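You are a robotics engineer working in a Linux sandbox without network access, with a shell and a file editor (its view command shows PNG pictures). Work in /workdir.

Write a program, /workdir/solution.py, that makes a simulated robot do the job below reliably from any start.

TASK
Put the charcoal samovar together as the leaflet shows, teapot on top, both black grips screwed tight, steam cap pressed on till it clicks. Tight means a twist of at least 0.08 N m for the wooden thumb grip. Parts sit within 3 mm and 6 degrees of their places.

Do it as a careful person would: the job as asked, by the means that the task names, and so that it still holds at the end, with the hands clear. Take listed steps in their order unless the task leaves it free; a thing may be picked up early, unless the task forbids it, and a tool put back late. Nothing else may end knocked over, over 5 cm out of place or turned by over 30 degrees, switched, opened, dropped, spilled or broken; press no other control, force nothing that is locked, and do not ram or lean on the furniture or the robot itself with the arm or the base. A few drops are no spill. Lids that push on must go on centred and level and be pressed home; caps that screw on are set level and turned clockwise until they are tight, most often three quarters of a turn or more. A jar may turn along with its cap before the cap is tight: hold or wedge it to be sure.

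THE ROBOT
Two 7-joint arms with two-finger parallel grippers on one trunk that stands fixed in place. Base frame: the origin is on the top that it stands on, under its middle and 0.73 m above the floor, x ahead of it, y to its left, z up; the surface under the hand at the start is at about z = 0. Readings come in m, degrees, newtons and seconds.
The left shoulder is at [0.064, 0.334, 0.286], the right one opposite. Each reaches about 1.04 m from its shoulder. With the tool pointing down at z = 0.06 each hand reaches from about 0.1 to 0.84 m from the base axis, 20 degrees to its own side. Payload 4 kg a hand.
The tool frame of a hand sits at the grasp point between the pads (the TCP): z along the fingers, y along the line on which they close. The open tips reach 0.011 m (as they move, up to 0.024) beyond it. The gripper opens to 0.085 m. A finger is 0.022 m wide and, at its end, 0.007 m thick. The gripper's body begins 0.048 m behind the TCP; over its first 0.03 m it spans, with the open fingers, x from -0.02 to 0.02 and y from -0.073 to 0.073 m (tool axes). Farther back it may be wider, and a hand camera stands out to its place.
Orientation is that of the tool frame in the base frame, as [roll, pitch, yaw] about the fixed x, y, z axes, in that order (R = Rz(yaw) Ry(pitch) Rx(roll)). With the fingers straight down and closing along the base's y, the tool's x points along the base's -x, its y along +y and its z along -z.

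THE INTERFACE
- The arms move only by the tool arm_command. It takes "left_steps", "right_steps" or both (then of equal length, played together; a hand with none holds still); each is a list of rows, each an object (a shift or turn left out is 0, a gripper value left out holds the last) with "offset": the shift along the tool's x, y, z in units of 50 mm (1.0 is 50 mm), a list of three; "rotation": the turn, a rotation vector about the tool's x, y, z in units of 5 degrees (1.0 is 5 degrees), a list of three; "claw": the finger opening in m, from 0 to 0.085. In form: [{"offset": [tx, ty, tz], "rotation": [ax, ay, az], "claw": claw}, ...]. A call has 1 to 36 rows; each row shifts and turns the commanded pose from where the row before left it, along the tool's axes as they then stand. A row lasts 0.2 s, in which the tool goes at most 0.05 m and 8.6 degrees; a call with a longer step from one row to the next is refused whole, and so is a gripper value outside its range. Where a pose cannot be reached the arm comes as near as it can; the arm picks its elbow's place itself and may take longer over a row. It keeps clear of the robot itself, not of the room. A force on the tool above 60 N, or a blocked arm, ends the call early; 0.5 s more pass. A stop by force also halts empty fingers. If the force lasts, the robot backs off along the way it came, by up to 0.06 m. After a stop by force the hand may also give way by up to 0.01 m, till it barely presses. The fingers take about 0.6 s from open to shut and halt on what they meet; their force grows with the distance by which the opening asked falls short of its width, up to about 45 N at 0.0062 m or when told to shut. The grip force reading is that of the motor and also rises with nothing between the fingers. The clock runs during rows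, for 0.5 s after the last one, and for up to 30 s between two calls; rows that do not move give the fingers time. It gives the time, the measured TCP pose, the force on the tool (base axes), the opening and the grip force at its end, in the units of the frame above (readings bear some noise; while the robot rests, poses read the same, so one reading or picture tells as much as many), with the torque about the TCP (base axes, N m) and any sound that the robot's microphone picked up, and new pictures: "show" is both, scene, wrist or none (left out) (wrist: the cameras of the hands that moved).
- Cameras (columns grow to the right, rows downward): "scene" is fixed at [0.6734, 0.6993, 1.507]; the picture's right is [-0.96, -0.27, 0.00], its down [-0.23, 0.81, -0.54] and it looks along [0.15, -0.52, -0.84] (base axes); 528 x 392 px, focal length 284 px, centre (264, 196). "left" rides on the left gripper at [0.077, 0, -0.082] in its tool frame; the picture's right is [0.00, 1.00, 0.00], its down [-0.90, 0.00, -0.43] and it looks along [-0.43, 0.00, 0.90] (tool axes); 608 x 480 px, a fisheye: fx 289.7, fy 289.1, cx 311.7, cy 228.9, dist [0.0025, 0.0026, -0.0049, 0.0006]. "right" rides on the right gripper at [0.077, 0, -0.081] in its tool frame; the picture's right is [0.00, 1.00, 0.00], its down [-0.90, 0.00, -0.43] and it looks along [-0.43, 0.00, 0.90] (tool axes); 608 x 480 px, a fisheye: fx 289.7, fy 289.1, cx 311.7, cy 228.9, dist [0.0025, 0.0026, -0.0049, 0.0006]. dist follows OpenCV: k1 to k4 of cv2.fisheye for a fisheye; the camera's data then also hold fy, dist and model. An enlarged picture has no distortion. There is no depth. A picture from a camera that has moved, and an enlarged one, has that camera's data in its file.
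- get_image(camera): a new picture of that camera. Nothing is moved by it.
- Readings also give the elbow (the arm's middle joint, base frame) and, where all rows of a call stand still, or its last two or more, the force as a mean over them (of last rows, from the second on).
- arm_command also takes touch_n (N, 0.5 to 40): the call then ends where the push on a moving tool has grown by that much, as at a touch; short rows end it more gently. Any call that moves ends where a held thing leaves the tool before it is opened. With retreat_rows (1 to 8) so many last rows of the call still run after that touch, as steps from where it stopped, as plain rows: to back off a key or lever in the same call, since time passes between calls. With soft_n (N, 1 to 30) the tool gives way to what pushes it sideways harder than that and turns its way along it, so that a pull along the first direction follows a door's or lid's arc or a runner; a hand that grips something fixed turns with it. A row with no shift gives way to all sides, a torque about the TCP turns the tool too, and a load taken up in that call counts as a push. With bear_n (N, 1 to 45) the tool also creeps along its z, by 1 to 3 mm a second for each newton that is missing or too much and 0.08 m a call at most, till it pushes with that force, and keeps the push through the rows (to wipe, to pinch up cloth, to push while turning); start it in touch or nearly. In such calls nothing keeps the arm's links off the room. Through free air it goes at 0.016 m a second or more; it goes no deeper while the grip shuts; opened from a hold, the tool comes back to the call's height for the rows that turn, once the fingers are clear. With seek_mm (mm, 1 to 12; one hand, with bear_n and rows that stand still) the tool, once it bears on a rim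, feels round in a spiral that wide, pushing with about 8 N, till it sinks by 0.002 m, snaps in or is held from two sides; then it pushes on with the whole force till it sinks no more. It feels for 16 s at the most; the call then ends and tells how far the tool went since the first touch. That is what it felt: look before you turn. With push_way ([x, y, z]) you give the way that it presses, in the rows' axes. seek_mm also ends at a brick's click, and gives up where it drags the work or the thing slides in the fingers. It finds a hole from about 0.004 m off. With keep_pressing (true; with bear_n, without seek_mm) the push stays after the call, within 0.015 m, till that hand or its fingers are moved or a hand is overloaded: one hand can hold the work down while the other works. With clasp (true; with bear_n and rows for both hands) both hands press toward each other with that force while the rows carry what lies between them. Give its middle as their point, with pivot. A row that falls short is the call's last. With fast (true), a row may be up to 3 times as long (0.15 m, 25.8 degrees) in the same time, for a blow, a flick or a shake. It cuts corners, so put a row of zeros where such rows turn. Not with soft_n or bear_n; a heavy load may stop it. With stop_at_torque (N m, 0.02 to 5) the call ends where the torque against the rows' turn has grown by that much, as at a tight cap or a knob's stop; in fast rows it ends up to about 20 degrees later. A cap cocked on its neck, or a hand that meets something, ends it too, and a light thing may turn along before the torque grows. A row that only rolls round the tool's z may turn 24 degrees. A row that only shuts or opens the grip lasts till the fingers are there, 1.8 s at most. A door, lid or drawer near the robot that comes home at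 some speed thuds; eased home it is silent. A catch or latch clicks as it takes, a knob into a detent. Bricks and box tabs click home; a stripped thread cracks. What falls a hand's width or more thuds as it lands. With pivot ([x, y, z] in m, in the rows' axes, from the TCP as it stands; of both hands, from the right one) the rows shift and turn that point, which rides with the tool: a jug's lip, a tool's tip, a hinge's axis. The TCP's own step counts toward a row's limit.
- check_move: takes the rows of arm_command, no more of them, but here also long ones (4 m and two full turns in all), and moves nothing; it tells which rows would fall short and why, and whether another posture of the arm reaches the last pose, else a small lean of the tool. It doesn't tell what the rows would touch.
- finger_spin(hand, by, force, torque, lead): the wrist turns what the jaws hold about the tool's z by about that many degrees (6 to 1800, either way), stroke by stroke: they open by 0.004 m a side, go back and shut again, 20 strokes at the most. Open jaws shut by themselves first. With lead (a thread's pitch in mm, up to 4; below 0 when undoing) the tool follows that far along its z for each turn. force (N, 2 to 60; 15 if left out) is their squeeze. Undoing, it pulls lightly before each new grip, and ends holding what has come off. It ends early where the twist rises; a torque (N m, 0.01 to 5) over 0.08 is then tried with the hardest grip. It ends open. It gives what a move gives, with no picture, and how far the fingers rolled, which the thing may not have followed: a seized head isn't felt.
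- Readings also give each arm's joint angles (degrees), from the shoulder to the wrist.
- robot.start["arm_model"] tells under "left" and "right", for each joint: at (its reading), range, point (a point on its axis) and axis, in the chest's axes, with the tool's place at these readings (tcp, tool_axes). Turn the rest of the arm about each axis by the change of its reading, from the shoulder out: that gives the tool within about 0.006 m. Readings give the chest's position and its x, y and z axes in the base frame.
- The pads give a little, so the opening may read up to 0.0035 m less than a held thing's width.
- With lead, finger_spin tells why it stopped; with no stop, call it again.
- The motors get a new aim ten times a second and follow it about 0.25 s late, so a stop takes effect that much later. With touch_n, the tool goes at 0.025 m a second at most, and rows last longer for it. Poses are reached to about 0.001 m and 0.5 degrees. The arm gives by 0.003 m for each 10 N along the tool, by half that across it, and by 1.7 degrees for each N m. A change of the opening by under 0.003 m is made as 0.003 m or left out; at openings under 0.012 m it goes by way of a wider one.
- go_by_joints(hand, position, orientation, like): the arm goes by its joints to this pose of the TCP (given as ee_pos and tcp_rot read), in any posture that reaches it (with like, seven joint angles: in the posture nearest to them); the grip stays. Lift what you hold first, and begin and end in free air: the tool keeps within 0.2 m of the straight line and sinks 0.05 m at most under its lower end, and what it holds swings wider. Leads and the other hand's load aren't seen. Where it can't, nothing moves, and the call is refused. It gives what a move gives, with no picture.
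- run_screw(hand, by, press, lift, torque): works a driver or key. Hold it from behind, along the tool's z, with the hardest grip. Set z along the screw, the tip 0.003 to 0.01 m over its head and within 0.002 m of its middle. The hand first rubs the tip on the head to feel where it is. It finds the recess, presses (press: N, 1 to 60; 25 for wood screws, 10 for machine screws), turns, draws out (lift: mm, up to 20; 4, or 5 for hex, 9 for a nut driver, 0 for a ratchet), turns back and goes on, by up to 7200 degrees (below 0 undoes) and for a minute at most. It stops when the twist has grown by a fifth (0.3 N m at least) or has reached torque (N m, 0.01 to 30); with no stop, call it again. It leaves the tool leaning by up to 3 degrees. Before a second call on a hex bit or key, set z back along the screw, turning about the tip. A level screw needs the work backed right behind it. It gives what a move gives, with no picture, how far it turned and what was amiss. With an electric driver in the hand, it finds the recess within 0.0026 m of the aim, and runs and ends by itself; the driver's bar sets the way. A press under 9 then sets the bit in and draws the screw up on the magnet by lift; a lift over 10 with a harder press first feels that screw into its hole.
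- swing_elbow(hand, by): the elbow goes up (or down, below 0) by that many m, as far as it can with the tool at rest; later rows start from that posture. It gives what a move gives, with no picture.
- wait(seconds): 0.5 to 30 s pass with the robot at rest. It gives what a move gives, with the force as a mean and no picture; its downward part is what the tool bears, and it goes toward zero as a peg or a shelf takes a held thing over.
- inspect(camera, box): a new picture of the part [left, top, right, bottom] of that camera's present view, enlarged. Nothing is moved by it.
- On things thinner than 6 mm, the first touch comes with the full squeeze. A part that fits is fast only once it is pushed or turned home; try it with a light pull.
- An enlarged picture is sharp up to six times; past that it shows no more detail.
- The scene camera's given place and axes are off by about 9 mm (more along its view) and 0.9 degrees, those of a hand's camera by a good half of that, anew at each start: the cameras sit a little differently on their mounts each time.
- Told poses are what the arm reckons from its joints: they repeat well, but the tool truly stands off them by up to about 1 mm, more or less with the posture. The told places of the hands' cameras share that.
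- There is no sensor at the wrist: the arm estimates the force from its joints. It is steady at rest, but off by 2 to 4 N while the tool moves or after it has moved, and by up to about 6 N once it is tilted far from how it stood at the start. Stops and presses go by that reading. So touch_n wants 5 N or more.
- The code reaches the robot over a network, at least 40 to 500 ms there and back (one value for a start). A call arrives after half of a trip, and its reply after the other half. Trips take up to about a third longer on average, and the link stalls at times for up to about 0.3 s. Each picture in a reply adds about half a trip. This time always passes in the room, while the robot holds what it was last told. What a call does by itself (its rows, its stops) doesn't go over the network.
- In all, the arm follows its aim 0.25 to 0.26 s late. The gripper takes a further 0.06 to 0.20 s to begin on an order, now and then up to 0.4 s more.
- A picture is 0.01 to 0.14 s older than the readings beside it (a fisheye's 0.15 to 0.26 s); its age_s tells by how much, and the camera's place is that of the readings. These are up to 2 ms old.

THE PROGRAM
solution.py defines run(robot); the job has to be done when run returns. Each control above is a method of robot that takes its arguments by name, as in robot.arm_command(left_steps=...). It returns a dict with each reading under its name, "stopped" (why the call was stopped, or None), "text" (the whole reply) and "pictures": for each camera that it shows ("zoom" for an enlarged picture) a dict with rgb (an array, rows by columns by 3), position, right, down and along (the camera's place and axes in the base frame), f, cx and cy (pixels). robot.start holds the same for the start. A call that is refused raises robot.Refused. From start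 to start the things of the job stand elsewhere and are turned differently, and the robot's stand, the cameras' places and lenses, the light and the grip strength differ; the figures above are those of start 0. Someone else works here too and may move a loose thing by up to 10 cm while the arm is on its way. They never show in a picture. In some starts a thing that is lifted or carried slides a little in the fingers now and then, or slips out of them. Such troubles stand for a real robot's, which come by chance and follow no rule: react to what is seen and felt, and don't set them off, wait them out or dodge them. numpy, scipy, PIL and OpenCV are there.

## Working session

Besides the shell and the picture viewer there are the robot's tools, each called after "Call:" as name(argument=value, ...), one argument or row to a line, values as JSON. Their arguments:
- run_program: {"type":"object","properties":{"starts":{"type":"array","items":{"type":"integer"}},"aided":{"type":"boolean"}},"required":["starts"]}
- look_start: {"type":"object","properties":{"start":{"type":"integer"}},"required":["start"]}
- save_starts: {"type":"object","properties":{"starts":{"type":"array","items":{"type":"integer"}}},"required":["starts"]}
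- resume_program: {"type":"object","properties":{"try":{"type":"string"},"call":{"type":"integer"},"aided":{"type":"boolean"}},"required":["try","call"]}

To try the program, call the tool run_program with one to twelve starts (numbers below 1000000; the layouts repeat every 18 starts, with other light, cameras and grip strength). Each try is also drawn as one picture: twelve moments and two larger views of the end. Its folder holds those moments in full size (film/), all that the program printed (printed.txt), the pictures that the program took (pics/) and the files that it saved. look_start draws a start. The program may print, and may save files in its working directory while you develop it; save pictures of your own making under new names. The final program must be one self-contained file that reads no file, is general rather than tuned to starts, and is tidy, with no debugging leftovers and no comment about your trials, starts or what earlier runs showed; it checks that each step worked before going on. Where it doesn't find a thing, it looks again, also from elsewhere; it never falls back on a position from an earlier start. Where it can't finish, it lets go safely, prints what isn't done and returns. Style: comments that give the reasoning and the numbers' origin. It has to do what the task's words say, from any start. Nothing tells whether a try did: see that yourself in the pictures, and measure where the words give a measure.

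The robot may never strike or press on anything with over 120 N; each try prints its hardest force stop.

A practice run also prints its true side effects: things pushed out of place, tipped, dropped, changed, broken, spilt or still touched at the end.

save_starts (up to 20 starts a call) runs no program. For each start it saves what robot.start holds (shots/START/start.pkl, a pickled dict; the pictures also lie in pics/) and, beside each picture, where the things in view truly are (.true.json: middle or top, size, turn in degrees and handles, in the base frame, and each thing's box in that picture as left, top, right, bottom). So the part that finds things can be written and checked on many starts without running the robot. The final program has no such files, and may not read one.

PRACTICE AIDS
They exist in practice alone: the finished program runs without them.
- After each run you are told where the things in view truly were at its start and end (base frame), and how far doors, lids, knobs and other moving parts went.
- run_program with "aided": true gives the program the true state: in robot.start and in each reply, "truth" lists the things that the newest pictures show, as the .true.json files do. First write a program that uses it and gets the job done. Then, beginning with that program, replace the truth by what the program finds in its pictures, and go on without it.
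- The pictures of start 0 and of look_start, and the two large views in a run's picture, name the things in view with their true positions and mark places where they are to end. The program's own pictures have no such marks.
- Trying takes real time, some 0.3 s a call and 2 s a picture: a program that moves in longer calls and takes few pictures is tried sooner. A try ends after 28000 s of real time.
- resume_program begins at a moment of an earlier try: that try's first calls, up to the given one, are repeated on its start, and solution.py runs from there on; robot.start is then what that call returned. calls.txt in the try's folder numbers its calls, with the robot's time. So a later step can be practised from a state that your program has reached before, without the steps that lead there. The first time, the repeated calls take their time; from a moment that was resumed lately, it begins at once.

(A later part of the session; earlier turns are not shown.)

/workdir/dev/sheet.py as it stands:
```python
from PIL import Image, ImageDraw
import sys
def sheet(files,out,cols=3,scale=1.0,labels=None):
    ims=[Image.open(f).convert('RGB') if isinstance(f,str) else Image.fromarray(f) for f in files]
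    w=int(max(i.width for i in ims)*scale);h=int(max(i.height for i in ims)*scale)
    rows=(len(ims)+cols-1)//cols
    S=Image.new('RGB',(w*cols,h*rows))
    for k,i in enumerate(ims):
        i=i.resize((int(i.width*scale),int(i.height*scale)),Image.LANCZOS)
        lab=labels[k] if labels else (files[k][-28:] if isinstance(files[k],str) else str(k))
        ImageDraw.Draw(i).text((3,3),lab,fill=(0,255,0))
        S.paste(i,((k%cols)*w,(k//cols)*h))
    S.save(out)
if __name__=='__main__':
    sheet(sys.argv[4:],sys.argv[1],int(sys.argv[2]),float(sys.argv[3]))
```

```bash
cd /workdir && cat dev/src/70_plan.py dev/src/80_handle.py
```

```text
# ---------------------------------------------------------------- choosing a grasp

HOVER = 60 * MM  # the hand looks from this far over its grasp: the tips then clear the tallest part by 40 mm
REACH_IN = 80 * MM  # a slanted way in is this long: from outside the body's belly to its foot
ABOVE = 15 * MM  # a load waits this far over the height at which it could first touch
SPARE, SEAT_SPARE = 14 * MM, 8 * MM  # how much wider than the part the fingers come and go: on the board, at a seat
MOST_LEAN = 74 * DEG  # beyond this the wrist would touch the table
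SEAT_LEAN = 39 * DEG  # up to here the camera still sees the seat, and the hand keeps clear of the samovar
MOST_TIP = 75 * DEG  # one grasp tips a part by this much at ease: from 45 degrees of lean to 30 the other way

# Where a load may go: its poses, whether its turn about its axis is free, the heights from which it may touch and is
# let go, how far the hand may lean there, and how much wider the fingers may open.
Target = namedtuple("Target", "poses any_spin entry drop lean spare is_seat")
Plan = namedtuple("Plan", "cost arm grasp width target")


def board_target(poses, drop):
    """Places of rest on the board. The last 30 mm are felt for, in case something lies there unseen."""
    return Target(poses, True, 30 * MM, drop, MOST_LEAN, SPARE, False)


def grasp_table(part):
    """Ways to pinch a part: tool poses in its axes, widths, costs, and families that differ only on the pad."""
    lean, across, deep = (v.ravel() for v in np.meshgrid(np.arange(-170, 181, 10), np.arange(-9, 10, 3) * MM,
                                                         np.arange(-4, 14) * MM))
    table = []
    for number, hold in enumerate(part.holds):
        width = hold.width * MM
        tip = tip_reach(width)
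        line = np.outer(np.arange(hold.low + 0.25, hold.high, 0.5), Z * MM)
        aside = shift(hold.x * MM * X) @ hold.turns
        tools = (shift(line.mean(0)) @ turn(np.outer(lean * DEG, Y)) @ DOWN
                 @ shift(np.column_stack([across, 0 * deep, deep - tip])))
        x, _, z = np.moveaxis(carry(inverse(tools), line), -1, 0)
        # bite is the length (mm) of the held stretch that lies on the pad; near the pad's edge it counts less.
        bite = 0.5 * np.clip(np.minimum(PAD_HALF - np.abs(x), tip - z) / (2.5 * MM), 0, 1).sum(1)
        depth = np.where(np.abs(x) < PAD_HALF, tip - z, 0).max(1)
        room = [part.shape.distance(carry(aside[0] @ tools, tip_points(width) + ahead * Z).reshape(-1, 3))
                .reshape(len(tools), -1).min(1) for ahead in (0, 1 * MM)]
        good = (bite >= min(2.5, 0.9 * (hold.high - hold.low))) & (room[0] > 1 * MM)
        # All costs are scaled so that 1 is a clear drawback, like a joint at its limit or a lean of 35 degrees.
        # Here the drawbacks are a short or shallow bite, little room, a pinch off the pad's middle and a second hold.
        cost = (5 / np.clip(bite, 1, 10) + 0.15 * (room[1] < 1 * MM) + 12 * np.abs(across) + 8 * np.abs(deep)
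                + 1.5 * number + 60 * np.maximum(4.5 * MM - depth, 0))
        for k, spin in enumerate(aside):
            table.append((spin @ tools[good], np.full(good.sum(), width), cost[good],
                          (number * 100 + k) * 1000 + lean[good]))
    return [np.concatenate(column) for column in zip(*table)]


def tools_at(target, grasps):
    """The tool's pose for each grasp (rows) as it lets go at each of the target's poses (columns)."""
    if target.any_spin:
        grasps = standing((0, 0, 0), np.pi / 2 - heading(grasps[:, :3, 1])) @ grasps
    return raised(target.poses, target.drop)[None] @ grasps[:, None]


def gets_past(part, grasp, tool, width, spare):
    """Whether the opened hand clears the part itself on its way straight down to tool, or straight up from there."""
    hand = np.concatenate([carry(tool, hand_points(width + 3 * MM, 6)), *carry(
        raised(tool, np.linspace(0.1, 0.7, 4) * HOVER), hand_points(width + spare - 4 * MM, 6))])
    return part.shape.distance(carry(grasp @ inverse(tool), hand)).min() > 0.3 * MM


class Planner(Finder):
    def __init__(self, robot):
        super().__init__(robot)
        self.grasps = {part: grasp_table(part) for part in self.parts}

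    def awkwardness(self, arm, tools, lift):
        """The cost of tool poses that the hand has to come down to from lift above."""
        cost = (arm.strain(tools) + arm.strain(raised(tools, lift))) / 2 + (lean_of(tools) / (35 * DEG)) ** 2
        for other, pose in self.refused:
            if other is arm:
                # What failed is ruled out, to 40 mm and 20 degrees, and speaks for the other arm around that place.
                cost = np.where(np.abs((tools - pose) * (1, 1, 1, 8)).max((-1, -2)) < 0.35, np.inf,
                                cost + (np.linalg.norm((tools - pose)[..., :3, 3], axis=-1) < 0.04))
        return cost

    def tightness(self, arm, tool, width, spare, lift, part):
        """The cost of how near the hand comes to other things on its way down to tool; infinite if it touches."""
        wide = min(width + spare, OPEN)
        for spacing, steps in ((25, 1), (6, 4)):  # a few points rule out most poses quickly
            points = np.concatenate([carry(tool, hand_points(width, spacing)), arm.forearm_points(tool),
                                     *carry(raised(tool, np.linspace(0, lift, steps)), hand_points(wide, spacing))])
            gap = self.gap(points, self.things(part))
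            # A plan leaves a millimetre for the part to lie otherwise in the fingers than was meant.
            if min(gap, self.height(points)) < (0.2 if arm.load else 1.2) * MM:
                return np.inf
        return 4 * MM / (gap + 1 * MM)

    def placing(self, arm, part, grasp, width, target):
        """The best of the target's poses for this grasp, as its cost and the tool's pose."""
        tools = tools_at(target, grasp[None])[0]
        costs = self.awkwardness(arm, tools, target.entry + ABOVE) + np.where(lean_of(tools) > target.lean, np.inf, 0)
        if arm.load:
            costs += 0.15 * np.linalg.norm(rotation_vector(inverse(arm.pose) @ tools), axis=1)
        best = np.inf, None
        for tried, k in enumerate(np.argsort(costs)[:100]):
            # 0.13 is the least that tightness can add. With the load in hand, more time is spent on the choice.
            if costs[k] + 0.13 < best[0] and (arm.load or tried < 2 or best[1] is None):
                cost = costs[k] + self.tightness(arm, tools[k], width, target.spare, target.entry + ABOVE, part)
                best = min(best, (cost, tools[k]), key=lambda choice: choice[0])
        return best

    def plan_for(self, part, target):
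        """The best arm and grasp to take the part from where it is to the target, or None."""
        grasps, widths, costs, families = self.grasps[part]
        keep = np.flatnonzero(lean_of(part.pose @ grasps) < MOST_LEAN)
        # All the target's poses are as high as its first two, and tilted like one of these.
        at_goal = tools_at(target._replace(poses=target.poses[:2]), grasps[keep])
        at_goal = at_goal[np.arange(len(keep)), lean_of(at_goal).argmin(1)]
        fine = lean_of(at_goal) <= target.lean
        keep, at_goal = keep[fine], at_goal[fine]
        costs = costs.copy()
        for width in np.unique(widths[keep]):  # the corners of the pads need room at both ends of the move
            these = widths[keep] == width
            corners = np.concatenate([tip_points(w)[[0, 8, 9, 10, 11, 19, 20, 21]] for w in (width, width + SPARE)])
            here, there = carry(part.pose @ grasps[keep[these]], corners), carry(at_goal[these], corners)
            room = np.min([self.height(here), self.height(there), self.gap(here, self.things(part))], 0)
            costs[keep[these]] += np.where(room < 1.3 * MM, np.inf, 0.6 * MM / np.maximum(room, 1 * MM))
        keep = keep[np.argsort(costs[keep])]  # only the best of each family is kept
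        keep = keep[np.unique(families[keep], return_index=True)[1]]
        choices = []
        for arm in self.arms if len(keep) else ():
            taking = costs[keep] + self.awkwardness(arm, part.pose @ grasps[keep], HOVER)
            taking += 0.3 * np.linalg.norm(arm.pose[:3, 3] - part.pose[:3, 3])
            leaving = self.awkwardness(arm, tools_at(target, grasps[keep]), target.entry + ABOVE).min(1)
            choices += [(a + b, a, arm, g) for a, b, g in zip(taking, leaving, keep) if np.isfinite(a + b)]
        plans = []
        # The costly check of the whole hand goes to the likeliest choices only, until eight have passed it.
        for least, taking, arm, g in sorted(choices, key=lambda choice: choice[0]):
            if len(plans) == 8 or any(least + 0.3 > plan.cost for plan in plans):
                break
            tool = part.pose @ grasps[g]
            cost = taking + self.tightness(arm, tool, widths[g], SPARE, HOVER, part)
            if np.isfinite(cost) and gets_past(part, grasps[g], tool, widths[g], SPARE):
                leaving, tool = self.placing(arm, part, grasps[g], widths[g], target)
                if np.isfinite(leaving) and gets_past(part, grasps[g], tool, widths[g], target.spare):
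                    plans.append(Plan(cost + leaving, arm, grasps[g], widths[g], target))
        return min(plans, key=lambda plan: plan.cost, default=None)

    def seat_target(self, part):
        """The part's seats. In a stack, the play of each part is used to lean it back toward the body's axis."""
        seats = part.seats()
        if part.host.round:
            seats = shift(np.clip((part.due() - seats[0])[:3, 3] / 2, -0.5 * MM, 0.5 * MM) * (1, 1, 0)) @ seats
        return Target(seats, part.round, part.entry, part.drop, SEAT_LEAN, SEAT_SPARE, True)

    def free_places(self, part):
        """Poses on the board with room for the part, in easy reach of an arm that also reaches its seat."""
        grid = np.stack(np.meshgrid(np.arange(-0.4, 0.41, 0.02), np.arange(-0.11, 0.12, 0.02), [BOARD_TOP]), -1)
        spots = carry(self.board.pose, grid.reshape(-1, 3))
        ring = level(np.arange(12) * 30 * DEG)
        room = self.gap(spots[:, None] + np.concatenate([r * ring + h * Z for h in (0.015, 0.08, 0.13)
                                                         for r in (0.01, part.shape.radius + 0.02)]), self.things(part))
        seat = part.seats()[0, :3, 3] + (part.entry + 0.05) * Z
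        ease = [sum(arm.strain(tool_pose(p, heading(p - arm.shoulder))) for p in (spots + 0.03 * Z, seat))
                for arm in self.arms]
        cost = np.minimum(np.min(ease, 0), 9) + 30 * MM / np.maximum(room, 0.1 * MM) + 2 * apart(spots, part.middle)
        cost += 8 * np.maximum(0.32 - spots[:, 0], 0)  # close to the robot, its arms are in each other's way
        chosen = []
        while len(chosen) < 8:
            chosen.append(spots[cost.argmin()])
            cost[apart(spots, chosen[-1]) < 0.06] += 9
        return (shift(np.array(chosen))[:, None] @ spins(12)).reshape(-1, 4, 4)

    def rest_target(self, part, tilt):
        """Ways to leave the part on the board at that tilt."""
        poses = self.free_places(part)
        if tilt > 40 * DEG:
            # It will be stood up by a hand that leans over from its top end, so it has to point a way that allows that.
            tools = poses[:, None] @ tool_pose(0.03 * Z, np.array([np.pi, 0]), np.outer([50, 30], DEG * Y))
            ease = np.min([(arm.strain(tools) + arm.strain(raised(tools, HOVER))).sum(1) for arm in self.arms], 0)
            ease += 30 * (FAR - self.gap(carry(tools[:, 0], hand_points(OPEN, 14)), self.things(part)))
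            poses = poses[np.argsort(ease)[:40]]
        # It is tipped about its own y, to either side, and raised until its lowest point is on the board.
        _, y, z = (part.shape.cloud - part.shape.middle[2] * Z).T
        ways = (standing((np.abs(y) * np.sin(tilt) - z * np.cos(tilt)).max() * Z, np.array([0, np.pi]))
                @ turn(np.outer([tilt, -tilt], Y)) @ shift(-part.shape.middle[2] * Z))
        return board_target((poses[:, None] @ ways).reshape(-1, 4, 4), 1.5 * MM * (tilt > 0))

    def targets(self, part):
        """Where a part may go next, the best first: its seat, a rest where it settles nearer to upright, any rest."""
        yield self.seat_target(part)
        tilt = angle_between(part.pose[:3, 2], Z)
        # The key stands on a narrow end, and would not right itself.
        less = [0] if part is self.key else np.arange(max(tilt - MOST_TIP, 0), tilt, 15 * DEG)
        for goal in (*less, tilt):
            yield self.rest_target(part, goal)

    def plan(self, part):
        return next(filter(None, (self.plan_for(part, target) for target in self.targets(part))), None)

    def slanted_ways(self, part):
        """Ways to reach in for a part along the fingers and pinch it anyhow, the best first: arm, tool pose, width."""
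        cloud, others, ways = carry(part.pose, part.shape.cloud), self.things(part), []
        steps = shift(np.outer(np.linspace(0, -REACH_IN, 6), Z))
        for yaw, lean in itertools.product(np.arange(0, 360, 15) * DEG, np.arange(-70, 71, 10) * DEG):
            across = level(yaw + np.pi / 2)
            span = (cloud - part.middle) @ across
            width = round(np.ptp(span), 3)
            # The tips go 5 mm past the part's middle, if they then stay 2 mm off the ground even when shut.
            tool = tool_pose(part.middle + (span.min() + width / 2) * across, yaw, lean * across)
            tool = tool @ shift((5 * MM - tip_reach(width)) * Z)
            lowest = min(self.height(carry(tool, tip_points(w))) for w in (0, width + SPARE))
            tool = raised(tool, max(2 * MM - lowest, 0))
            costs = [self.awkwardness(arm, tool @ steps[::5], 0).mean() for arm in self.arms]
            if width < OPEN - SPARE and np.isfinite(min(costs)):
                hand = np.concatenate([hand_points(w, 8) for w in (width, width + SPARE)])
                for arm, cost in zip(self.arms, costs):
                    points = np.concatenate([carry(tool @ steps, hand), arm.forearm_points(tool @ steps)], 1)
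                    gap = self.gap(points, others).min()
                    if np.isfinite(cost) and min(gap, self.height(points).min()) > 1.5 * MM:
                        ways.append((0.3 * cost + 8 * MM / gap + 20 * width, arm, tool, width))
        return [way[1:] for way in sorted(ways, key=lambda way: way[0])]


# ---------------------------------------------------------------- taking a part and putting it down

TOUCH = 7  # N: the force reading is off by up to 4 N while the tool moves


class Handler(Planner):
    def approach(self, part):
        """Brings a hand over the part. Returns a plan that still suits the part as it is seen from there."""
        for attempt in range(6):
            plan, planned = self.plan(part), part.pose
            if not plan:
                self.draw_out(part)
                continue
            tool = planned @ plan.grasp
            if not self.reach(plan.arm, raised(tool, HOVER), [tool]):
                self.refused.append((plan.arm, tool))
                continue
            self.examine(plan.arm, part)
            # A plan has 7 mm to spare on each side of the part. If the part is farther off than half that, it is
            # made anew; each round allows more, so that errors of measurement cannot keep it going for ever.
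            if alike(planned, part.pose, (3 + attempt) * MM, (5 + 2 * attempt) * DEG):
                return plan
        raise Trouble("no grasp works out")

    def draw_out(self, part):
        """Moves a part that lies too near the body for a proper grasp to a free place, and leaves it as it lay."""
        for arm, tool, width in self.slanted_ways(part)[:6]:
            outside = tool @ shift(-REACH_IN * Z)
            self.refused.append((arm, tool))  # if it comes to this again, another way is due
            if self.reach(arm, outside, [tool]):
                break
        else:
            raise Trouble("no grasp is within reach")
        lying = shift(-np.r_[part.middle[:2], carry(part.pose, part.shape.cloud)[:, 2].min()]) @ part.pose
        arm.fingers(width + SPARE)
        with contextlib.suppress(Trouble):  # whatever happens, the hand has to come out the way that it went in
            arm.slide(tool, 5 * MM, touch_n=TOUCH + 3)
            arm.load, arm.held = part, inverse(arm.pose) @ part.pose
            arm.fingers(0)
            arm.slide(outside, 10 * MM)
        arm.slide(outside, 10 * MM)
        if not arm.load or arm.opening < 1 * MM:
            raise Trouble("it was not drawn out")
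        target = board_target(self.free_places(part) @ lying, 1.5 * MM)
        self.set_down(arm, target._replace(any_spin=False), watch=False)

    def pinch(self, part, plan, opening):
        """Lowers the hand from over its grasp, and shuts it on the part."""
        arm, tool = plan.arm, part.pose @ plan.grasp
        arm.fingers(plan.width + SPARE)
        if arm.sink(tool, HOVER - 15 * MM, 0, 5 * MM, TOUCH + 3):
            if arm.pose[2, 3] > tool[2, 3] + 3 * MM:
                self.refused.append((arm, tool))
                raise Trouble("the fingers met something on the way down")
            arm.slide(raised(arm.pose, 1.5 * MM))
        arm.fingers(opening)
        # The pads give, so the opening may read up to 3.5 mm under the width.
        if not max(plan.width - 4 * MM, 1 * MM) < arm.opening < plan.width + 2 * MM:
            raise Trouble("the fingers did not close on it")

    def take(self, part):
        """Picks the part up. Returns the arm, and the target that the grasp was chosen for."""
        plan = self.approach(part)
        arm = plan.arm
        self.pinch(part, plan, 0)
        arm.load, arm.held = part, inverse(arm.pose) @ part.pose
        arm.slide(raised(arm.pose, HOVER), 15 * MM)
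        self.check_load(arm)
        return arm, plan.target

    def let_go(self, arm, spare=SEAT_SPARE):
        """Opens the fingers a little, rises clear and opens them wide."""
        if arm.load:
            arm.load.pose = arm.pose @ arm.held
        arm.load = None
        arm.fingers(arm.opening + spare)
        arm.slide(raised(arm.pose, HOVER))
        arm.fingers(OPEN)

    def tool_for(self, arm, target):
        tool = self.placing(arm, arm.load, inverse(arm.held), arm.opening, target)[1]
        if tool is None:
            raise Trouble("the hand cannot bring it to its place as it is held")
        return tool

    def stop_beside(self, arm, over, mouth, radius):
        """Takes the load beside the tool pose over, to where the camera sees past it and steeply down on mouth."""
        view = View(arm.lens)
        view.told = view.camera = MOUNT
        hide_hand(view, arm.opening)
        view.free[covered(view, [carry(inverse(MOUNT) @ arm.held, cloud) for cloud in arm.load.shape.clouds], 8)] = 0
        steps = np.arange(-0.14, 0.15, 0.02)
        offsets = np.stack(np.meshgrid(steps, steps, [0, 0.03, 0.07]), -1).reshape(-1, 3)
        stops = shift(offsets) @ over
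        eyes = (stops @ MOUNT)[:, :3, 3]
        rings = mouth + np.concatenate([r * level(np.arange(12) * 30 * DEG) for r in (radius / 3, radius)])
        shown = view.sees(view.project(carry(inverse(stops), rings))).mean(1)
        # Seeing the whole mouth counts most, then a steep view, then a short way on to the seat.
        cost = (5 * (1 - shown) + (angle_between(eyes - mouth, Z) / (35 * DEG)) ** 2
                + 5 * np.linalg.norm(offsets, axis=1) + arm.strain(stops))
        clear = (stops[k] for k in np.argsort(cost) if np.isfinite(cost[k])
                 and self.gap(np.linspace(mouth + 0.03 * unit(eyes[k] - mouth), eyes[k], 25), self.things()) > 8 * MM
                 and self.gap(arm.bulk(stops[k]), self.things()) > 12 * MM)
        if not any(self.reach(arm, stop, [over]) for stop in itertools.islice(clear, 3)):
            raise Trouble("no way leads to its place")

    def check_seat(self, arm):
        """Measures the load's seat with the camera that also measures the load, so that its errors cancel."""
        part = arm.load
        over = raised(self.tool_for(arm, self.seat_target(part)), part.entry + ABOVE)
        mouth, radius = carry(part.seats()[0], part.entry * Z), part.shape.high[1] + 12 * MM
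        self.stop_beside(arm, over, mouth, radius - 8 * MM)
        # From so near, the handles hardly show, so the body's heading is taken as known.
        wide = self.check_body(arm, 0.2)[1]
        mouth = carry(part.seats()[0], part.entry * Z)
        # The body is measured alone here, as the cover has 0.5 mm of play on it.
        turning, alone = (0.2, True) if part.host is self.body else (24, False)
        if not self.check_standing(part.host, [arm.look(mouth, radius), wide], 5 * MM, turning, alone):
            part.host.doubted = True
            raise Trouble(f"the {part.host.name} is no longer where it was")

    def line_up(self, arm, target, watch):
        """Brings the load to just over the target, and again if it has slid on the way. Returns the tool's goal."""
        for _ in range(3):
            held, tool = arm.held, self.tool_for(arm, target)
            if not self.reach(arm, raised(tool, target.entry + ABOVE), [tool]):
                self.refused.append((arm, tool))
                continue
            if watch:
                self.check_load(arm)
            if alike(held, arm.held, 4 * MM, 4 * DEG):
                return nearest(tools_at(target, inverse(arm.held)[None])[0], tool)
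        raise Trouble("it does not get in line with its place")

    def put(self, arm, target, watch=True):
        """Lowers the load until it touches. If it catches on a rim, it is lifted and tried again a little aside."""
        # Two goes aim at the middle, and four go round it by about the error of a measurement.
        for offset in [np.zeros(3)] * 2 + list(0.9 * MM * level(np.arange(4) * 90 * DEG)):
            tool = shift(offset) @ self.line_up(arm, target, watch)
            # Heights are good to 1 mm on a seat. A harder push would drag the part aside, as the arm yields.
            arm.sink(tool, target.entry + 8 * MM, 0 if target.drop else -1.5 * MM, 2 * MM, TOUCH)
            if arm.pose[2, 3] - tool[2, 3] < (arm.load.proud + 2 * MM if target.is_seat else 6 * MM):
                return
            arm.slide(raised(tool, target.entry + ABOVE))
            if not target.is_seat:  # something lies there unseen
                elsewhere = apart(target.poses[:, :3, 3], (tool @ arm.held)[:3, 3]) > 40 * MM
                target = target._replace(poses=target.poses[elsewhere])
        raise Trouble("it does not go in")

    def set_down(self, arm, target, watch=True):
        """Leaves the load at a place of rest, and looks how it has settled there."""
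        part = arm.load
        self.put(arm, target, watch)
        self.let_go(arm, target.spare)
        part.pose = raised(part.pose, -target.drop)
        self.examine(arm, part)

    def free_hand(self, arm):
        """Leaves the hand empty, open and in free air, whatever it was doing."""
        part = arm.load
        if part:
            arm.slide(raised(arm.pose, 30 * MM))
            part.pose = arm.pose @ arm.held
        if part and arm.opening < 1 * MM:
            arm.load = None
            if apart(part.pose[:3, 3], part.seats()[0, :3, 3]) < 15 * MM:  # it may have dropped right into place
                part.suppose_seated()
            else:
                part.forget()
        if arm.load:
            targets = (self.rest_target(part, tilt * DEG) for tilt in range(0, 181, 15))
            fitting = (target for target in targets
                       if self.placing(arm, part, inverse(arm.held), arm.opening, target)[1] is not None)
            target = next(fitting, None)
            if not target:
                raise Trouble("there is no place to put it down")
            self.set_down(arm, target, watch=False)
        if arm.opening < OPEN - 3 * MM:
            self.let_go(arm)
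```

```bash
cd /workdir && cat dev/src/90_job.py
```

```text
# ---------------------------------------------------------------- the job

STROKE = 147 * DEG  # this much roll always fits into the wrist's range, one way round or the other
GRIP_WIDTH = 23 * MM


class Job(Handler):
    def misfit(self, part, pose):
        """How far a pose is off the part's seat: sideways and upward (m), and its tilt (radians)."""
        error = inverse(part.seats()[0]) @ pose
        return apart(error[:3, 3], 0), error[2, 3], angle_between(error[:3, 2], Z)

    def sits_well(self, part, pose):
        """Whether a part may stay on its seat. A wrong turn about its axis does not count: true_up mends that."""
        aside, up, tilt = self.misfit(part, pose)
        if part.proud:
            # Anywhere this near it is threaded on its pin. Lifted again, it might take the cover along.
            return aside < 8 * MM and tilt < 20 * DEG
        # The task allows 3 mm and 6 degrees. As the measurement has its error, a part that is off by two thirds of
        # that is set again, twice at most. The infuser cannot be taken out again.
        limit = 2 / 3 if part.placings < 3 and part is not self.infuser else 1
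        return max(aside / (3 * MM), abs(up) / (3 * MM), tilt / (6 * DEG)) < limit

    def accept(self, part, pose):
        """Notes where a part that sits well has been seen."""
        part.doubted = False
        if part.proud:  # it has no play on its pin, so its place tells how the cover is turned
            error = heading(carry(inverse(part.host.pose), pose[:3, 3])) - heading(part.seat[:3, 3])
            self.move(part.host, part.host.pose @ turn(Z * error))
            part.pose = part.seats()[0]
        else:
            self.move(part, upright(pose, part.due()[2, 3]))

    def verify(self, part, arm=None):
        """Measures a part on its seat, from two sides at a time. It stays mounted only if it sits well."""
        whole, radius, seen = self.with_fittings(part), part.shape.radius + 15 * MM, None
        arm = arm or self.vantage(part.middle, 0.15 + radius, radius)
        views = [arm.look(part.middle, radius)]
        for _ in range(3):
            self.vantage(part.middle, 0.15 + radius, radius, [arm], views[-2:])
            views.append(arm.look(part.middle, radius))
            pose = part.pose if part.round else self.spun(whole, views[-2:], part.pose, 30)
            match = self.refit(whole, views[-2:], pose, spread(3, 3, 3, 0 if part.round else 3), 8 * MM)
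            seen = match.pose if match.share > THERE else seen
            if match.share > THERE and self.sits_well(part, seen):
                self.accept(part, seen)
                return
        part.mounted = part.doubted = False
        if seen is None:
            part.forget()
            for rider in self.riders(part):
                rider.doubted = True
            raise Trouble("it is not seen on its seat")
        self.move(part, seen)
        aside, up, tilt = self.misfit(part, seen)
        raise Trouble(f"it sits {aside / MM:.1f} mm aside, {up / MM:.1f} mm high and {tilt / DEG:.0f} degrees askew")

    def bring(self, part):
        """Takes a part to its seat, or to a place on the board from where it can be taken better."""
        if part.pose is None:
            self.find([part], part.last_seen)
            if part.pose is None or self.sits_well(part, part.pose):
                part.suppose_seated()
                raise Trouble("it is not found anywhere else, so it is looked for on its seat")
        arm, target = self.take(part)
        part.fast, part.strokes, arm.clicked = False, 0, False
        if not target.is_seat:
            self.set_down(arm, target)
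            return
        self.check_seat(arm)
        self.put(arm, self.seat_target(part))
        if part is self.cap:
            # Pushed this far it stands firm. It would slide between the pads at 15 N, before it clicks.
            arm.command([{}] * 5, bear_n=11)
            part.fast = arm.clicked
        part.mounted, part.doubted, part.placings = True, True, part.placings + 1
        self.let_go(arm)
        part.pose = raised(part.pose, -part.drop)
        for rider in self.riders(part):
            rider.pose = nearest(rider.seats(), rider.pose)
        self.verify(part, arm)

    def stand_over(self, point, facing=None, sweep=0.0):
        """Brings an upright hand over point, where it can roll on by sweep. Returns the arm and the tool's goal.

        The fingers close across the heading facing, or else across the line from the arm's shoulder.
        """
        choices = [(arm.strain(tool_pose(point, yaw - np.linspace(0, sweep, 12))).mean()
                    + 2 * apart(arm.pose[:3, 3], point), arm, tool_pose(point, yaw)) for arm in self.arms
                   for yaw in ([heading(point - arm.shoulder)] if facing is None else [facing, facing + np.pi])]
        for cost, arm, tool in sorted(choices, key=lambda choice: choice[0]):
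            if np.isfinite(cost) and self.reach(arm, raised(tool, 45 * MM), [tool]):
                return arm, tool
        raise Trouble("neither hand can stand upright over it")

    def screw(self, grip):
        """Turns a thumb grip clockwise until it withstands 0.15 N m, which is well over the 0.08 asked for."""
        # The fingers close along the cover's rim, so they hold the cover against the twist. The tips reach down to
        # where the grip's head begins.
        radial, stood = heading(grip.pose[:3, 3] - self.cover.pose[:3, 3]), self.body.pose
        point = grip.pose[:3, 3] + (11 * MM + tip_reach(GRIP_WIDTH)) * Z
        arm, tool = self.stand_over(point, radial, STROKE)
        arm.fingers(GRIP_WIDTH + SPARE)
        if arm.sink(tool, 30 * MM, 0, 5 * MM, TOUCH + 3):
            grip.doubted = True
            raise Trouble("the fingers met something on the way down")
        # The thread takes three turns and runs freely up to its last 30 degrees. Seven strokes stay short of that.
        while grip.strokes < 7:
            arm.fingers(GRIP_WIDTH - 3 * MM)
            if arm.opening < GRIP_WIDTH - 2.5 * MM:
                grip.doubted = True
                raise Trouble("the fingers missed it")
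            # The elbow swings along with a roll. In a fast one it would pull the tool aside and tip the samovar.
            arm.slide(tool @ turn(Z * STROKE))
            grip.strokes += 1
            arm.fingers(GRIP_WIDTH + 8 * MM)
            arm.slide(tool)
        # Twisting on at a tight grip would drag the cover and jolt the body, so the calls are short. The grip sinks
        # by 2 mm in its three turns, which gives the lead.
        for _ in range(20):
            tight = arm.note(self.robot.finger_spin(hand=arm.side, by=70, force=20, torque=0.15, lead=0.7))
            arm.slide(tool)
            if tight:
                break
        else:
            grip.doubted = True
            raise Trouble("it does not get tight")
        self.let_go(arm)
        self.measure_again(self.cover)
        # The twist that was felt may have been that of pushing the samovar about.
        if apart(self.body.pose[:3, 3], stood[:3, 3]) > 5 * MM:
            raise Trouble("the samovar has shifted under the hand")
        grip.fast = True

    def press(self, cap):
        """Presses the steam cap with the shut finger tips, 5 N harder each time, until it clicks."""
        point = carry(cap.pose, (cap.shape.high[2] + tip_reach(0)) * Z)
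        # The arm yields away from its shoulder as it presses, so the tips' long side is laid that way.
        arm, tool = self.stand_over(point)
        arm.fingers(0)
        arm.clicked = False
        touched = arm.sink(tool, 30 * MM, -4 * MM, 1.5 * MM, TOUCH)
        for force in range(10, 50, 5):  # push fits take up to 45 N
            if touched and not arm.clicked:
                arm.command([{}] * 5, bear_n=force)
        cap.fast, cap.doubted = arm.clicked, not arm.clicked
        arm.slide(raised(tool, 45 * MM))
        arm.fingers(OPEN)
        if not cap.fast:
            raise Trouble("it does not click")

    def measure_again(self, part):
        """Measures the body, and then the place and turn of a part on it."""
        wide = self.keep_track_of_body()
        radius = part.shape.radius + 15 * MM
        view = self.vantage(part.middle, 0.13 + radius, radius).look(part.middle, radius)
        if not self.check_standing(part, [wide, view], 5 * MM, 40):
            part.doubted = True
            raise Trouble(f"the {part.name} is not seen on its seat")

    def true_up(self, part, limit):
        """Measures the turn of a part on its seat, and turns it back by a light pinch if that is over limit."""
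        for _ in range(4):
            self.measure_again(part)
            error = heading((inverse(part.pose) @ nearest(part.seats(), part.pose))[:3, 0])
            if abs(error) < limit:
                return
            plan = self.plan_for(part, self.seat_target(part))
            tool = part.pose @ plan.grasp if plan else None
            if plan and self.reach(plan.arm, raised(tool, HOVER), [tool]):
                self.pinch(part, plan, plan.width - 3 * MM)
                plan.arm.slide(part.pose @ turn(Z * error) @ plan.grasp)
                self.let_go(plan.arm)
        print(f"The {part.name} may be turned by {error / DEG:.0f} degrees.")

    def centre(self, infuser):
        """The infuser may land 2 mm aside in the teapot. The fingers then close loosely round its 51 mm flange."""
        error, opening = (infuser.pose - infuser.due())[:3, 3], 52.5 * MM
        if apart(error, 0) < 1.7 * MM:
            return
        point = carry(infuser.due(), (34 * MM + tip_reach(opening)) * Z)  # the flange begins 35 mm over its foot
        arm, tool = self.stand_over(point, heading(error) + np.pi / 2)
        arm.fingers(opening + SPARE)
        infuser.doubted = True
        if not arm.sink(tool, 30 * MM, 0, 5 * MM, TOUCH + 3):
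            arm.fingers(opening)
        self.let_go(arm)
        self.measure_again(infuser.host)
        self.verify(infuser)

    def advance(self, part):
        """Does the next thing that the part needs."""
        if part.doubted:
            if part.host is self.cover:
                self.measure_again(self.cover)  # it may have turned, and the part with it
            self.verify(part)
        elif not part.mounted:
            self.bring(part)
        elif part is self.cap:
            self.press(part)
        else:
            self.screw(part)

    def build_up_to(self, last):
        """Takes one step with the first part that is not done. Returns True once all up to last are, and stay so."""
        for part in self.parts[:self.parts.index(last) + 1]:
            if not part.done:
                self.advance(part)
                return False
        if last is self.cap:
            # Screwing may have turned the cover. At 55 mm from its axis, each degree puts the grips 1 mm off.
            self.true_up(self.cover, 1.2 * DEG)
            self.cover.doubted = True
            self.verify(self.cover)
        if last is self.infuser:
            self.centre(last)
        if last is self.lid:
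            self.true_up(self.pot, 3 * DEG)  # the hand may have brushed it
        if last in (self.cap, self.lid):
            self.true_up(self.key, 3 * DEG)  # it rolls in its socket, or jumps out, when the body is jolted
        return True

    def persist(self, name, step):
        """Repeats a step until it returns True. After a trouble the hands are freed and the body is looked at."""
        troubles, troubled = 0, False
        for _ in range(30):
            try:
                if troubled:
                    for arm in self.arms:
                        self.free_hand(arm)
                    if self.leaflet.pose is not None:
                        self.keep_track_of_body()
                troubled = False
                if step():
                    return
            except (Trouble, self.robot.Refused) as trouble:
                print(f"{name}: {trouble}")
                troubles, troubled = troubles + 1, True
                if troubles == 14:
                    break
                if troubles % 4 == 0:  # what could not be reached then may be reached from another side now
                    self.refused.clear()
        raise Stuck(f"{name}: given up")

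    def survey(self):
        if self.leaflet.pose is None:
            self.get_bearings()
        self.find([*self.parts, self.peg])
        return True

    def assemble(self):
        self.step_back()
        self.persist("first look", self.survey)
        for part in self.parts:
            self.refused.clear()
            self.persist(part.name, functools.partial(self.build_up_to, part))


def run(robot):
    job = Job(robot)
    try:
        job.assemble()
    except (Stuck, Trouble, robot.Refused) as trouble:
        print(trouble)
    for arm in job.arms:
        try:
            job.free_hand(arm)
            job.go_home(arm)
        except (Trouble, robot.Refused) as trouble:
            print(trouble)
    missing = [part.name for part in job.parts if not part.done]
    print("Not done: " + ", ".join(missing) if missing else "The samovar is put together.")
```

```bash
cd /workdir && ls runs/057_start760/ runs/058_start760 | head -60; cat runs/057_start760/printed.txt | head -40; sed -n 395,440p runs/057_start760/calls.txt | cut -c1-200; python dev/sheet.py viz/tip.png 3 0.7 runs/057_start760/pics/466_zoom.png runs/057_start760/pics/469_left.png runs/057_start760/pics/470_zoom.png; cat dev/hooks.py dev/lim.py dev/resume.sh dev/st.py dev/build.sh
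```

```text
runs/057_start760/:
calls.txt
film
film.png
pics
printed.txt
solution.py

runs/058_start760:
001_glance_left.jpg
001_glance_left.pkl
002_glance_right.jpg
002_glance_right.pkl
003_glance_right.jpg
003_glance_right.pkl
004_glance_right.jpg
004_glance_right.pkl
005_glance_right.jpg
005_glance_right.pkl
006_samovar_body.jpg
006_samovar_body.pkl
007_samovar_body.jpg
007_samovar_body.pkl
008_samovar_body.jpg
008_samovar_body.pkl
009_samovar_body.jpg
009_samovar_body.pkl
010_glance_left.jpg
010_glance_left.pkl
011_samovar_body.jpg
011_samovar_body.pkl
012_samovar_body.jpg
012_samovar_body.pkl
013_samovar_body.jpg
013_samovar_body.pkl
014_samovar_body.jpg
014_samovar_body.pkl
015_glance_right.jpg
015_glance_right.pkl
016_glance_right.jpg
016_glance_right.pkl
017_glance_right.jpg
017_glance_right.pkl
018_glance_left.jpg
018_glance_left.pkl
019_spot.jpg
019_spot.pkl
020_spot.jpg
020_spot.pkl
021_spot.jpg
021_spot.pkl
022_glance_right.jpg
022_glance_right.pkl
023_spot.jpg
023_spot.pkl
024_spot.jpg
024_spot.pkl
025_spot.jpg
025_spot.pkl
026_spot.jpg
brewing teapot: the left arm was stopped (stopped in row 7 (left hand): the held thing left the tool; the commanded pose is now the measured one)
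solution.py:413: RuntimeWarning: invalid value encountered in sqrt
  return np.sqrt(0.05715 ** 2 - (opening / 2 - 0.0049) ** 2) - 0.0326
brewing teapot: no grasp is within reach
brewing teapot: no grasp is within reach
brewing teapot: no grasp is within reach
brewing teapot: no grasp is within reach
brewing teapot: no grasp is within reach
brewing teapot: no grasp is within reach
brewing teapot: no grasp is within reach
brewing teapot: no grasp is within reach
brewing teapot: no grasp is within reach
brewing teapot: no grasp is within reach
brewing teapot: no grasp is within reach
brewing teapot: no grasp is within reach
brewing teapot: no grasp is within reach
brewing teapot: given up
Not done: brewing teapot, leaf infuser, teapot cover
395 872.1 s arm_command
396 873.5 s swing_elbow
397 875.4 s arm_command
398 876.9 s swing_elbow
399 877.1 s inspect
400 880.4 s arm_command
401 884.6 s arm_command
402 885.7 s arm_command
403 888.1 s arm_command
404 888.3 s inspect
405 888.7 s get_image
406 889.4 s check_move
407 891.6 s arm_command
408 893.6 s arm_command
409 894.9 s arm_command
410 897.1 s arm_command
411 898.7 s arm_command
412 899.2 s check_move
413 902.4 s arm_command
414 902.6 s inspect
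415 903.6 s check_move
416 906.4 s arm_command
417 906.6 s get_image
418 907.3 s inspect
419 911.5 s check_move
420 914.0 s arm_command
421 914.3 s inspect
422 917.0 s check_move
423 919.1 s arm_command
424 919.4 s inspect
425 921.9 s check_move
426 924.1 s arm_command
427 924.4 s inspect
428 927.1 s check_move
429 929.3 s arm_command
430 929.6 s inspect
431 932.7 s check_move
432 934.7 s arm_command
433 934.9 s inspect
434 937.5 s check_move
435 939.3 s arm_command
436 939.5 s inspect
437 943.3 s check_move
438 946.0 s arm_command
439 946.4 s inspect
440 949.1 s check_move


# ======== development hooks
import pickle, time, traceback
np.set_printoptions(precision=2, suppress=True, linewidth=200)
_LOG=open('log.txt','w'); _print=print
def print(*a): _print(*a,file=_LOG,flush=True)
_N=[0]; _T0=time.process_time()
def draw(view,shape,pose,im=None,sp=6):
    im=view.rgb.copy() if im is None else im
    p,px,ac,l,o=view.outline(shape,inverse(view.camera)@pose,sp)
    if len(p):
        s,off=view.crossings(px,ac,3); g=(s*np.exp(-.5*off**2)).max(1)
        for q,k in zip(px,g): cv2.circle(im,(int(q[0]*8),int(q[1]*8)),8,(0,255,0) if k>.4 else (255,0,255),-1,cv2.LINE_AA,3)
    return im
def keep(name,view,shape=None,pose=None,**extra):
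    _N[0]+=1; n='%03d_%s'%(_N[0],name.replace(' ','_'))
    im=view.rgb if shape is None else draw(view,shape,pose)
    cv2.imwrite(n+'.jpg',im[...,::-1],[cv2.IMWRITE_JPEG_QUALITY,88])
    pickle.dump(dict(png=cv2.imencode('.png',view.rgb)[1],free=cv2.imencode('.png',view.free)[1],told=view.told,camera=view.camera,f=view.f,centre=view.centre,pose=pose,dist=view.dist,scale=view.scale,**extra),open(n+'.pkl','wb'))
    return n
def delta(a,b,shape=None):
    d=inverse(a)@b
    if shape is not None: m=shift(shape.middle[2]*Z); d=inverse(m)@d@m
    return '%s %s'%(np.round(d[:3,3]*1e3,1),np.round(rotation_vector(d)/DEG,1))
def T_(J): return 't%.0f'%_START[1].last['time']
def tr(J,thing,pose):
    T=_START[1].last.get('truth')
    c=[t for t in T or () if t['name']==thing.name or 'grip' in t['name'] and 'grip' in thing.name or t['name']=='charcoal samovar' and thing.name=='samovar body']
    if not c: return ''
    m=carry(pose,min(thing.members,key=lambda t:t.name!=thing.name).shape.middle); t=min(c,key=lambda t:np.linalg.norm(m-t['centre']))
    if thing.name=='samovar body': return ' TRUE %s %.0f'%(np.round((pose-truth_pose(t,thing))[:2,3]*1e3,1),wrap(heading(pose[:3,0])-t['yaw']*DEG)/DEG)
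    return ' TRUE %s tilt %.0f/%d'%(np.round((m-t['centre'])*1e3),angle_between(pose[:3,2],Z)/DEG,t['tilt'])+('' if thing.round else ' dyaw %.0f'%(wrap(heading(pose[:3,0])-t['yaw']*DEG)/DEG))
def ctx(J): return dict(things=[(t.name,t.pose) for t in (*J.things(),J.board) if t.pose is not None],held=[(a.load.name,a.pose@a.held) for a in J.arms if a.load],truth=_START[1].last.get('truth'))
def wrapm(cls,name):
    old=getattr(cls,name)
    def deco(f):
        setattr(cls,name,lambda *a,**k:f(old,*a,**k))
    return deco
@wrapm(Eyes,'refit')
def _(old,self,thing,views,pose,allowed,reach=0.0,pivot=None):
    m=old(self,thing,views,pose,allowed,reach,pivot)
    ns=[keep(('held_' if pivot is not None else '')+thing.name,v,thing.shape,m.pose,prior=pose,pivot=pivot,allowed=allowed,share=m.share,**ctx(self)) for v in views]
    d=delta(pose,m.pose,thing.shape) if pivot is None else delta(pivot,m.pose@inverse(pose)@pivot)
    print('  %s sh %.2f len %.0f d %s%s'%(ns[0],m.share,m.length,d,tr(self,thing,m.pose)))
    return m
@wrapm(Eyes,'check_load')
def _(old,self,arm):
    h=arm.held; old(self,arm)
    if not alike(h,arm.held,2*MM,3*DEG): print('  LOAD MOVED',delta(h,arm.held),tr(self,arm.load,arm.pose@arm.held))
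@wrapm(Arm,'look')
def _(old,self,point,radius):
    v=old(self,point,radius); _START[2]=v; return v
@wrapm(Arm,'glance')
def _(old,self):
    v=old(self); keep('glance_'+self.side,v); return v
@wrapm(Finder,'recognise')
def _(old,self,thing,view,point):
    m=old(self,thing,view,point); view.__dict__.setdefault('rec',[]).append((m.merit,thing,m)); return m
@wrapm(Finder,'identify')
def _(old,self,arm,point):
    c=ctx(self); r=old(self,arm,point); v=_START[2]; rec=sorted(v.rec,key=lambda r:-r[0]); _,th,m=rec[0]
    n=keep('spot',v,th.shape,m.pose,point=point,**c)
    print('  %s %s %s %s%s'%(T_(self),n,'FOUND' if r else 'none %s'%point,' | '.join('%s %.2f %.0f'%(t.name[-10:],m.share,k) for k,t,m in rec[:2] if k>0),tr(self,th,m.pose) if r else ''))
    return r
@wrapm(Finder,'examine')
def _(old,self,arm,part):
    p=part.pose; c=ctx(self)
    try: old(self,arm,part)
    finally:
        v=_START[2]; m=v.rec[0][2]; n=keep('examine_'+part.name,v,part.shape,p if part.pose is None else part.pose,prior=p,**c)
        print('  %s anew %.2f %.0f'%(n,m.share,m.merit),'GONE' if part.pose is None else 'd '+delta(p,part.pose,part.shape)+tr(self,part,part.pose))
@wrapm(Arm,'note')
def _(old,self,reply):
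    extra=[k+': '+str(v) for k,v in reply.items() if k in('heard','fingers rolled')]
    r=reply['stopped']
    if (r and 'changed by' not in r) or extra: print('    t',reply['time'],self.side,'STOP',(r or '')[:90],extra,'F',reply[self.side+'_ft_force'],'op',reply[self.side+'_opening'])
    return old(self,reply)
@wrapm(Arm,'sink')
def _(old,self,tool,high,low,pace,force):
    r=old(self,tool,high,low,pace,force); print('  sink',r,np.round((self.pose-tool)[:3,3]*1e3,1),'F',self.reply[self.side+'_ft_force'],'op %.1f'%(self.opening*1e3)); return r
@wrapm(Planner,'plan')
def _(old,self,part):
    p=old(self,part)
    if not p: print(T_(self),'NO PLAN',part.name); return p
    T=part.pose@p.grasp
    print('%s cpu %.0f PLAN %s %s cost %.2f w %.0f lean %.0f tip %s %s'%(T_(self),time.process_time()-_T0,part.name,p.arm.side,p.cost,p.width*1e3,lean_of(T)/DEG,np.round(carry(p.grasp,[0,0,tip_reach(p.width)])*1e3),'seat' if p.target.is_seat else 'REST'))
    return p
@wrapm(Planner,'slanted_ways')
def _(old,self,part):
    w=old(self,part); print('  slanted',len(w),[(a.side,round(lean_of(t)/DEG),x) for a,t,x in w[:3]]); return w
@wrapm(Scene,'reach')
def _(old,self,arm,goal,onward=()):
    r=old(self,arm,goal,onward)
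    if not r: print('  NO REACH',arm.side,goal[:3,3],np.round(arm.posture(goal),2))
    return r
@wrapm(Arm,'lift_elbow')
def _(old,self):
    e=np.array(self.reply[self.side+'_elbow']); t=self.reply['time']; old(self)
    if self.reply['time']>t: print('  elbow',self.side,e,'->',np.array(self.reply[self.side+'_elbow']),'lean %.0f'%(lean_of(self.pose)/DEG))
@wrapm(Arm,'unwind')
def _(old,self): print('  unwind',self.side); old(self)
@wrapm(Job,'misfit')
def _(old,self,part,pose):
    r=old(self,part,pose); print('  MISFIT %s aside %.1f up %.1f ang %.1f due %.1f'%(part.name,r[0]*1e3,r[1]*1e3,r[2]/DEG,apart(pose[:3,3],part.due()[:3,3])*1e3)); return r
@wrapm(Job,'advance')
def _(old,self,part):
    save_state(self,part.name); print(T_(self),'call',_CALLS[0],'ADVANCE',part.name); old(self,part)
@wrapm(Job,'get_bearings')
def _(old,self):
    if not restore(self): old(self); save_state(self,'bearings'); print(T_(self),'bearings, fix',[delta(np.eye(4),a.fix) for a in self.arms],[delta(truth_pose(t,None),th.pose) for th in (self.board,self.leaflet) for t in _START[0].get('truth',()) if t['name']=='samovar '+th.name])
def save_state(J,tag):
    st=dict(fix=[a.fix for a in J.arms],things={t.name:{k:getattr(t,k,None) for k in('pose','mounted','fast','doubted','last_seen','strokes')} for t in (J.body,*J.parts,J.board,J.peg,J.leaflet)},calls=_CALLS[0],start={k:v for k,v in _START[0].items() if k!='pictures'},lens={a.side:{**a.lens,'rgb':a.lens['rgb'].shape} for a in J.arms})
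    pickle.dump(st,open('state_%03d_%s.pkl'%(_CALLS[0],tag.replace(' ','_')),'wb'))
_CALLS=[0]; _START=[None]*3
class Counted:
    def __init__(s,robot):
        s.r=robot; s.start=robot.start; s.Refused=robot.Refused
        if 'STATE' in globals():
            s.start={**STATE['start'],**robot.start,'pictures':{k:{**v,'rgb':np.zeros(v['rgb'],np.uint8)} for k,v in STATE['lens'].items()}}; _CALLS[0]=STATE['calls']
        _START[0]=s.last=s.start; _START[1]=s
    def __getattr__(s,n):
        f=getattr(s.r,n)
        def g(**k):
            _CALLS[0]+=1; r=f(**k)
            if 'time' in r: s.last=r
            return r
        return g
@wrapm(Scene,'step_back')
def _(old,self):
    if 'STATE' not in globals(): old(self)
@wrapm(Job,'persist')
def _(old,self,name,step):
    names=[p.name for p in self.parts]
    if not('STATE' in globals() and name in names[:-1] and self.parts[names.index(name)+1].mounted): old(self,name,step)
def restore(J):
    if 'STATE' not in globals(): return False
    for a,f in zip(J.arms,STATE['fix']): a.fix=f; a.note(_START[0])
    for t in (J.body,*J.parts,J.board,J.peg,J.leaflet): t.__dict__.update(STATE['things'][t.name]); t.fast=t.__dict__.pop('done',None) or getattr(t,'fast',False)
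    return True
_run=run
def run(robot):
    try: _run(Counted(robot))
    except Exception: print(traceback.format_exc()[-2500:])
    finally: print('END',T_(0),'cpu %.0f'%(time.process_time()-_T0)); _print([l[:150] for l in open('log.txt').read().splitlines()[-2:]])
# ---- watchdog
class Enough(BaseException): pass
LIMITS=dict(time=1700,troubles=6,until=None,advances=99)
_old_print=print
def print(*a):
    _old_print(*a)
    if isinstance(a[0],str) and any(a[0].startswith(p.name+': ') for p in samovar_names):
        LIMITS['troubles']-=1
        if LIMITS['troubles']<0: raise Enough
samovar_names=samovar_set()[1]
@wrapm(Arm,'note')
def _(old,self,reply):
    if reply['time']>LIMITS['time']: raise Enough
    return old(self,reply)
@wrapm(Job,'advance')
def _(old,self,part):
    LIMITS['advances']-=1
    if part.name==LIMITS['until'] or LIMITS['advances']<0: save_state(self,part.name); raise Enough
    old(self,part)
_run2=run
def run(robot):
    try: _run2(robot)
    except Enough: pass
@wrapm(Finder,'find')
def _(old,self,wanted,around=None):
    if 'STATE' not in globals() or len(wanted)==1: old(self,wanted,around)
LIMITS.update(troubles=12,time=2400)
#!/bin/sh
# usage: dev/resume.sh STATE.pkl extra files
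S=$1; shift
python -c "import base64,sys;print('import pickle,base64\nSTATE=pickle.loads(base64.b64decode(%r))'%base64.b64encode(open('$S','rb').read()))" > /tmp/state.py
/workdir/dev/build.sh /tmp/state.py "$@"
exec(open('/workdir/dev/dv.py').read())
class R: pass
def load_state(f):
    st=pickle.load(open(f,'rb')); r=R()
    r.start={**st['start'],'pictures':{k:{**v,'rgb':np.zeros(v['rgb'],np.uint8)} for k,v in st['lens'].items()}}
    J=Job(r)
    for a,x in zip(J.arms,st['fix']): a.fix=x; a.pose=a.home
    for t in (J.body,*J.parts,J.board,J.peg,J.leaflet): t.__dict__.update(st['things'][t.name])
    return J
#!/bin/sh
# usage: dev/build.sh [extra files appended]
cd /workdir && python - "$@" <<'PY'
import ast,glob,re,sys
s='\n\n\n'.join(open(f).read().strip('\n') for f in sorted(glob.glob('dev/src/*.py')))+'\n'
s=re.sub(r'\n{4,}','\n\n\n',s)+''.join(open(f).read() for f in sys.argv[1:])
ast.parse(s); open('solution.py','w').write(s); print(s.count('\n'),'lines')
PY
```

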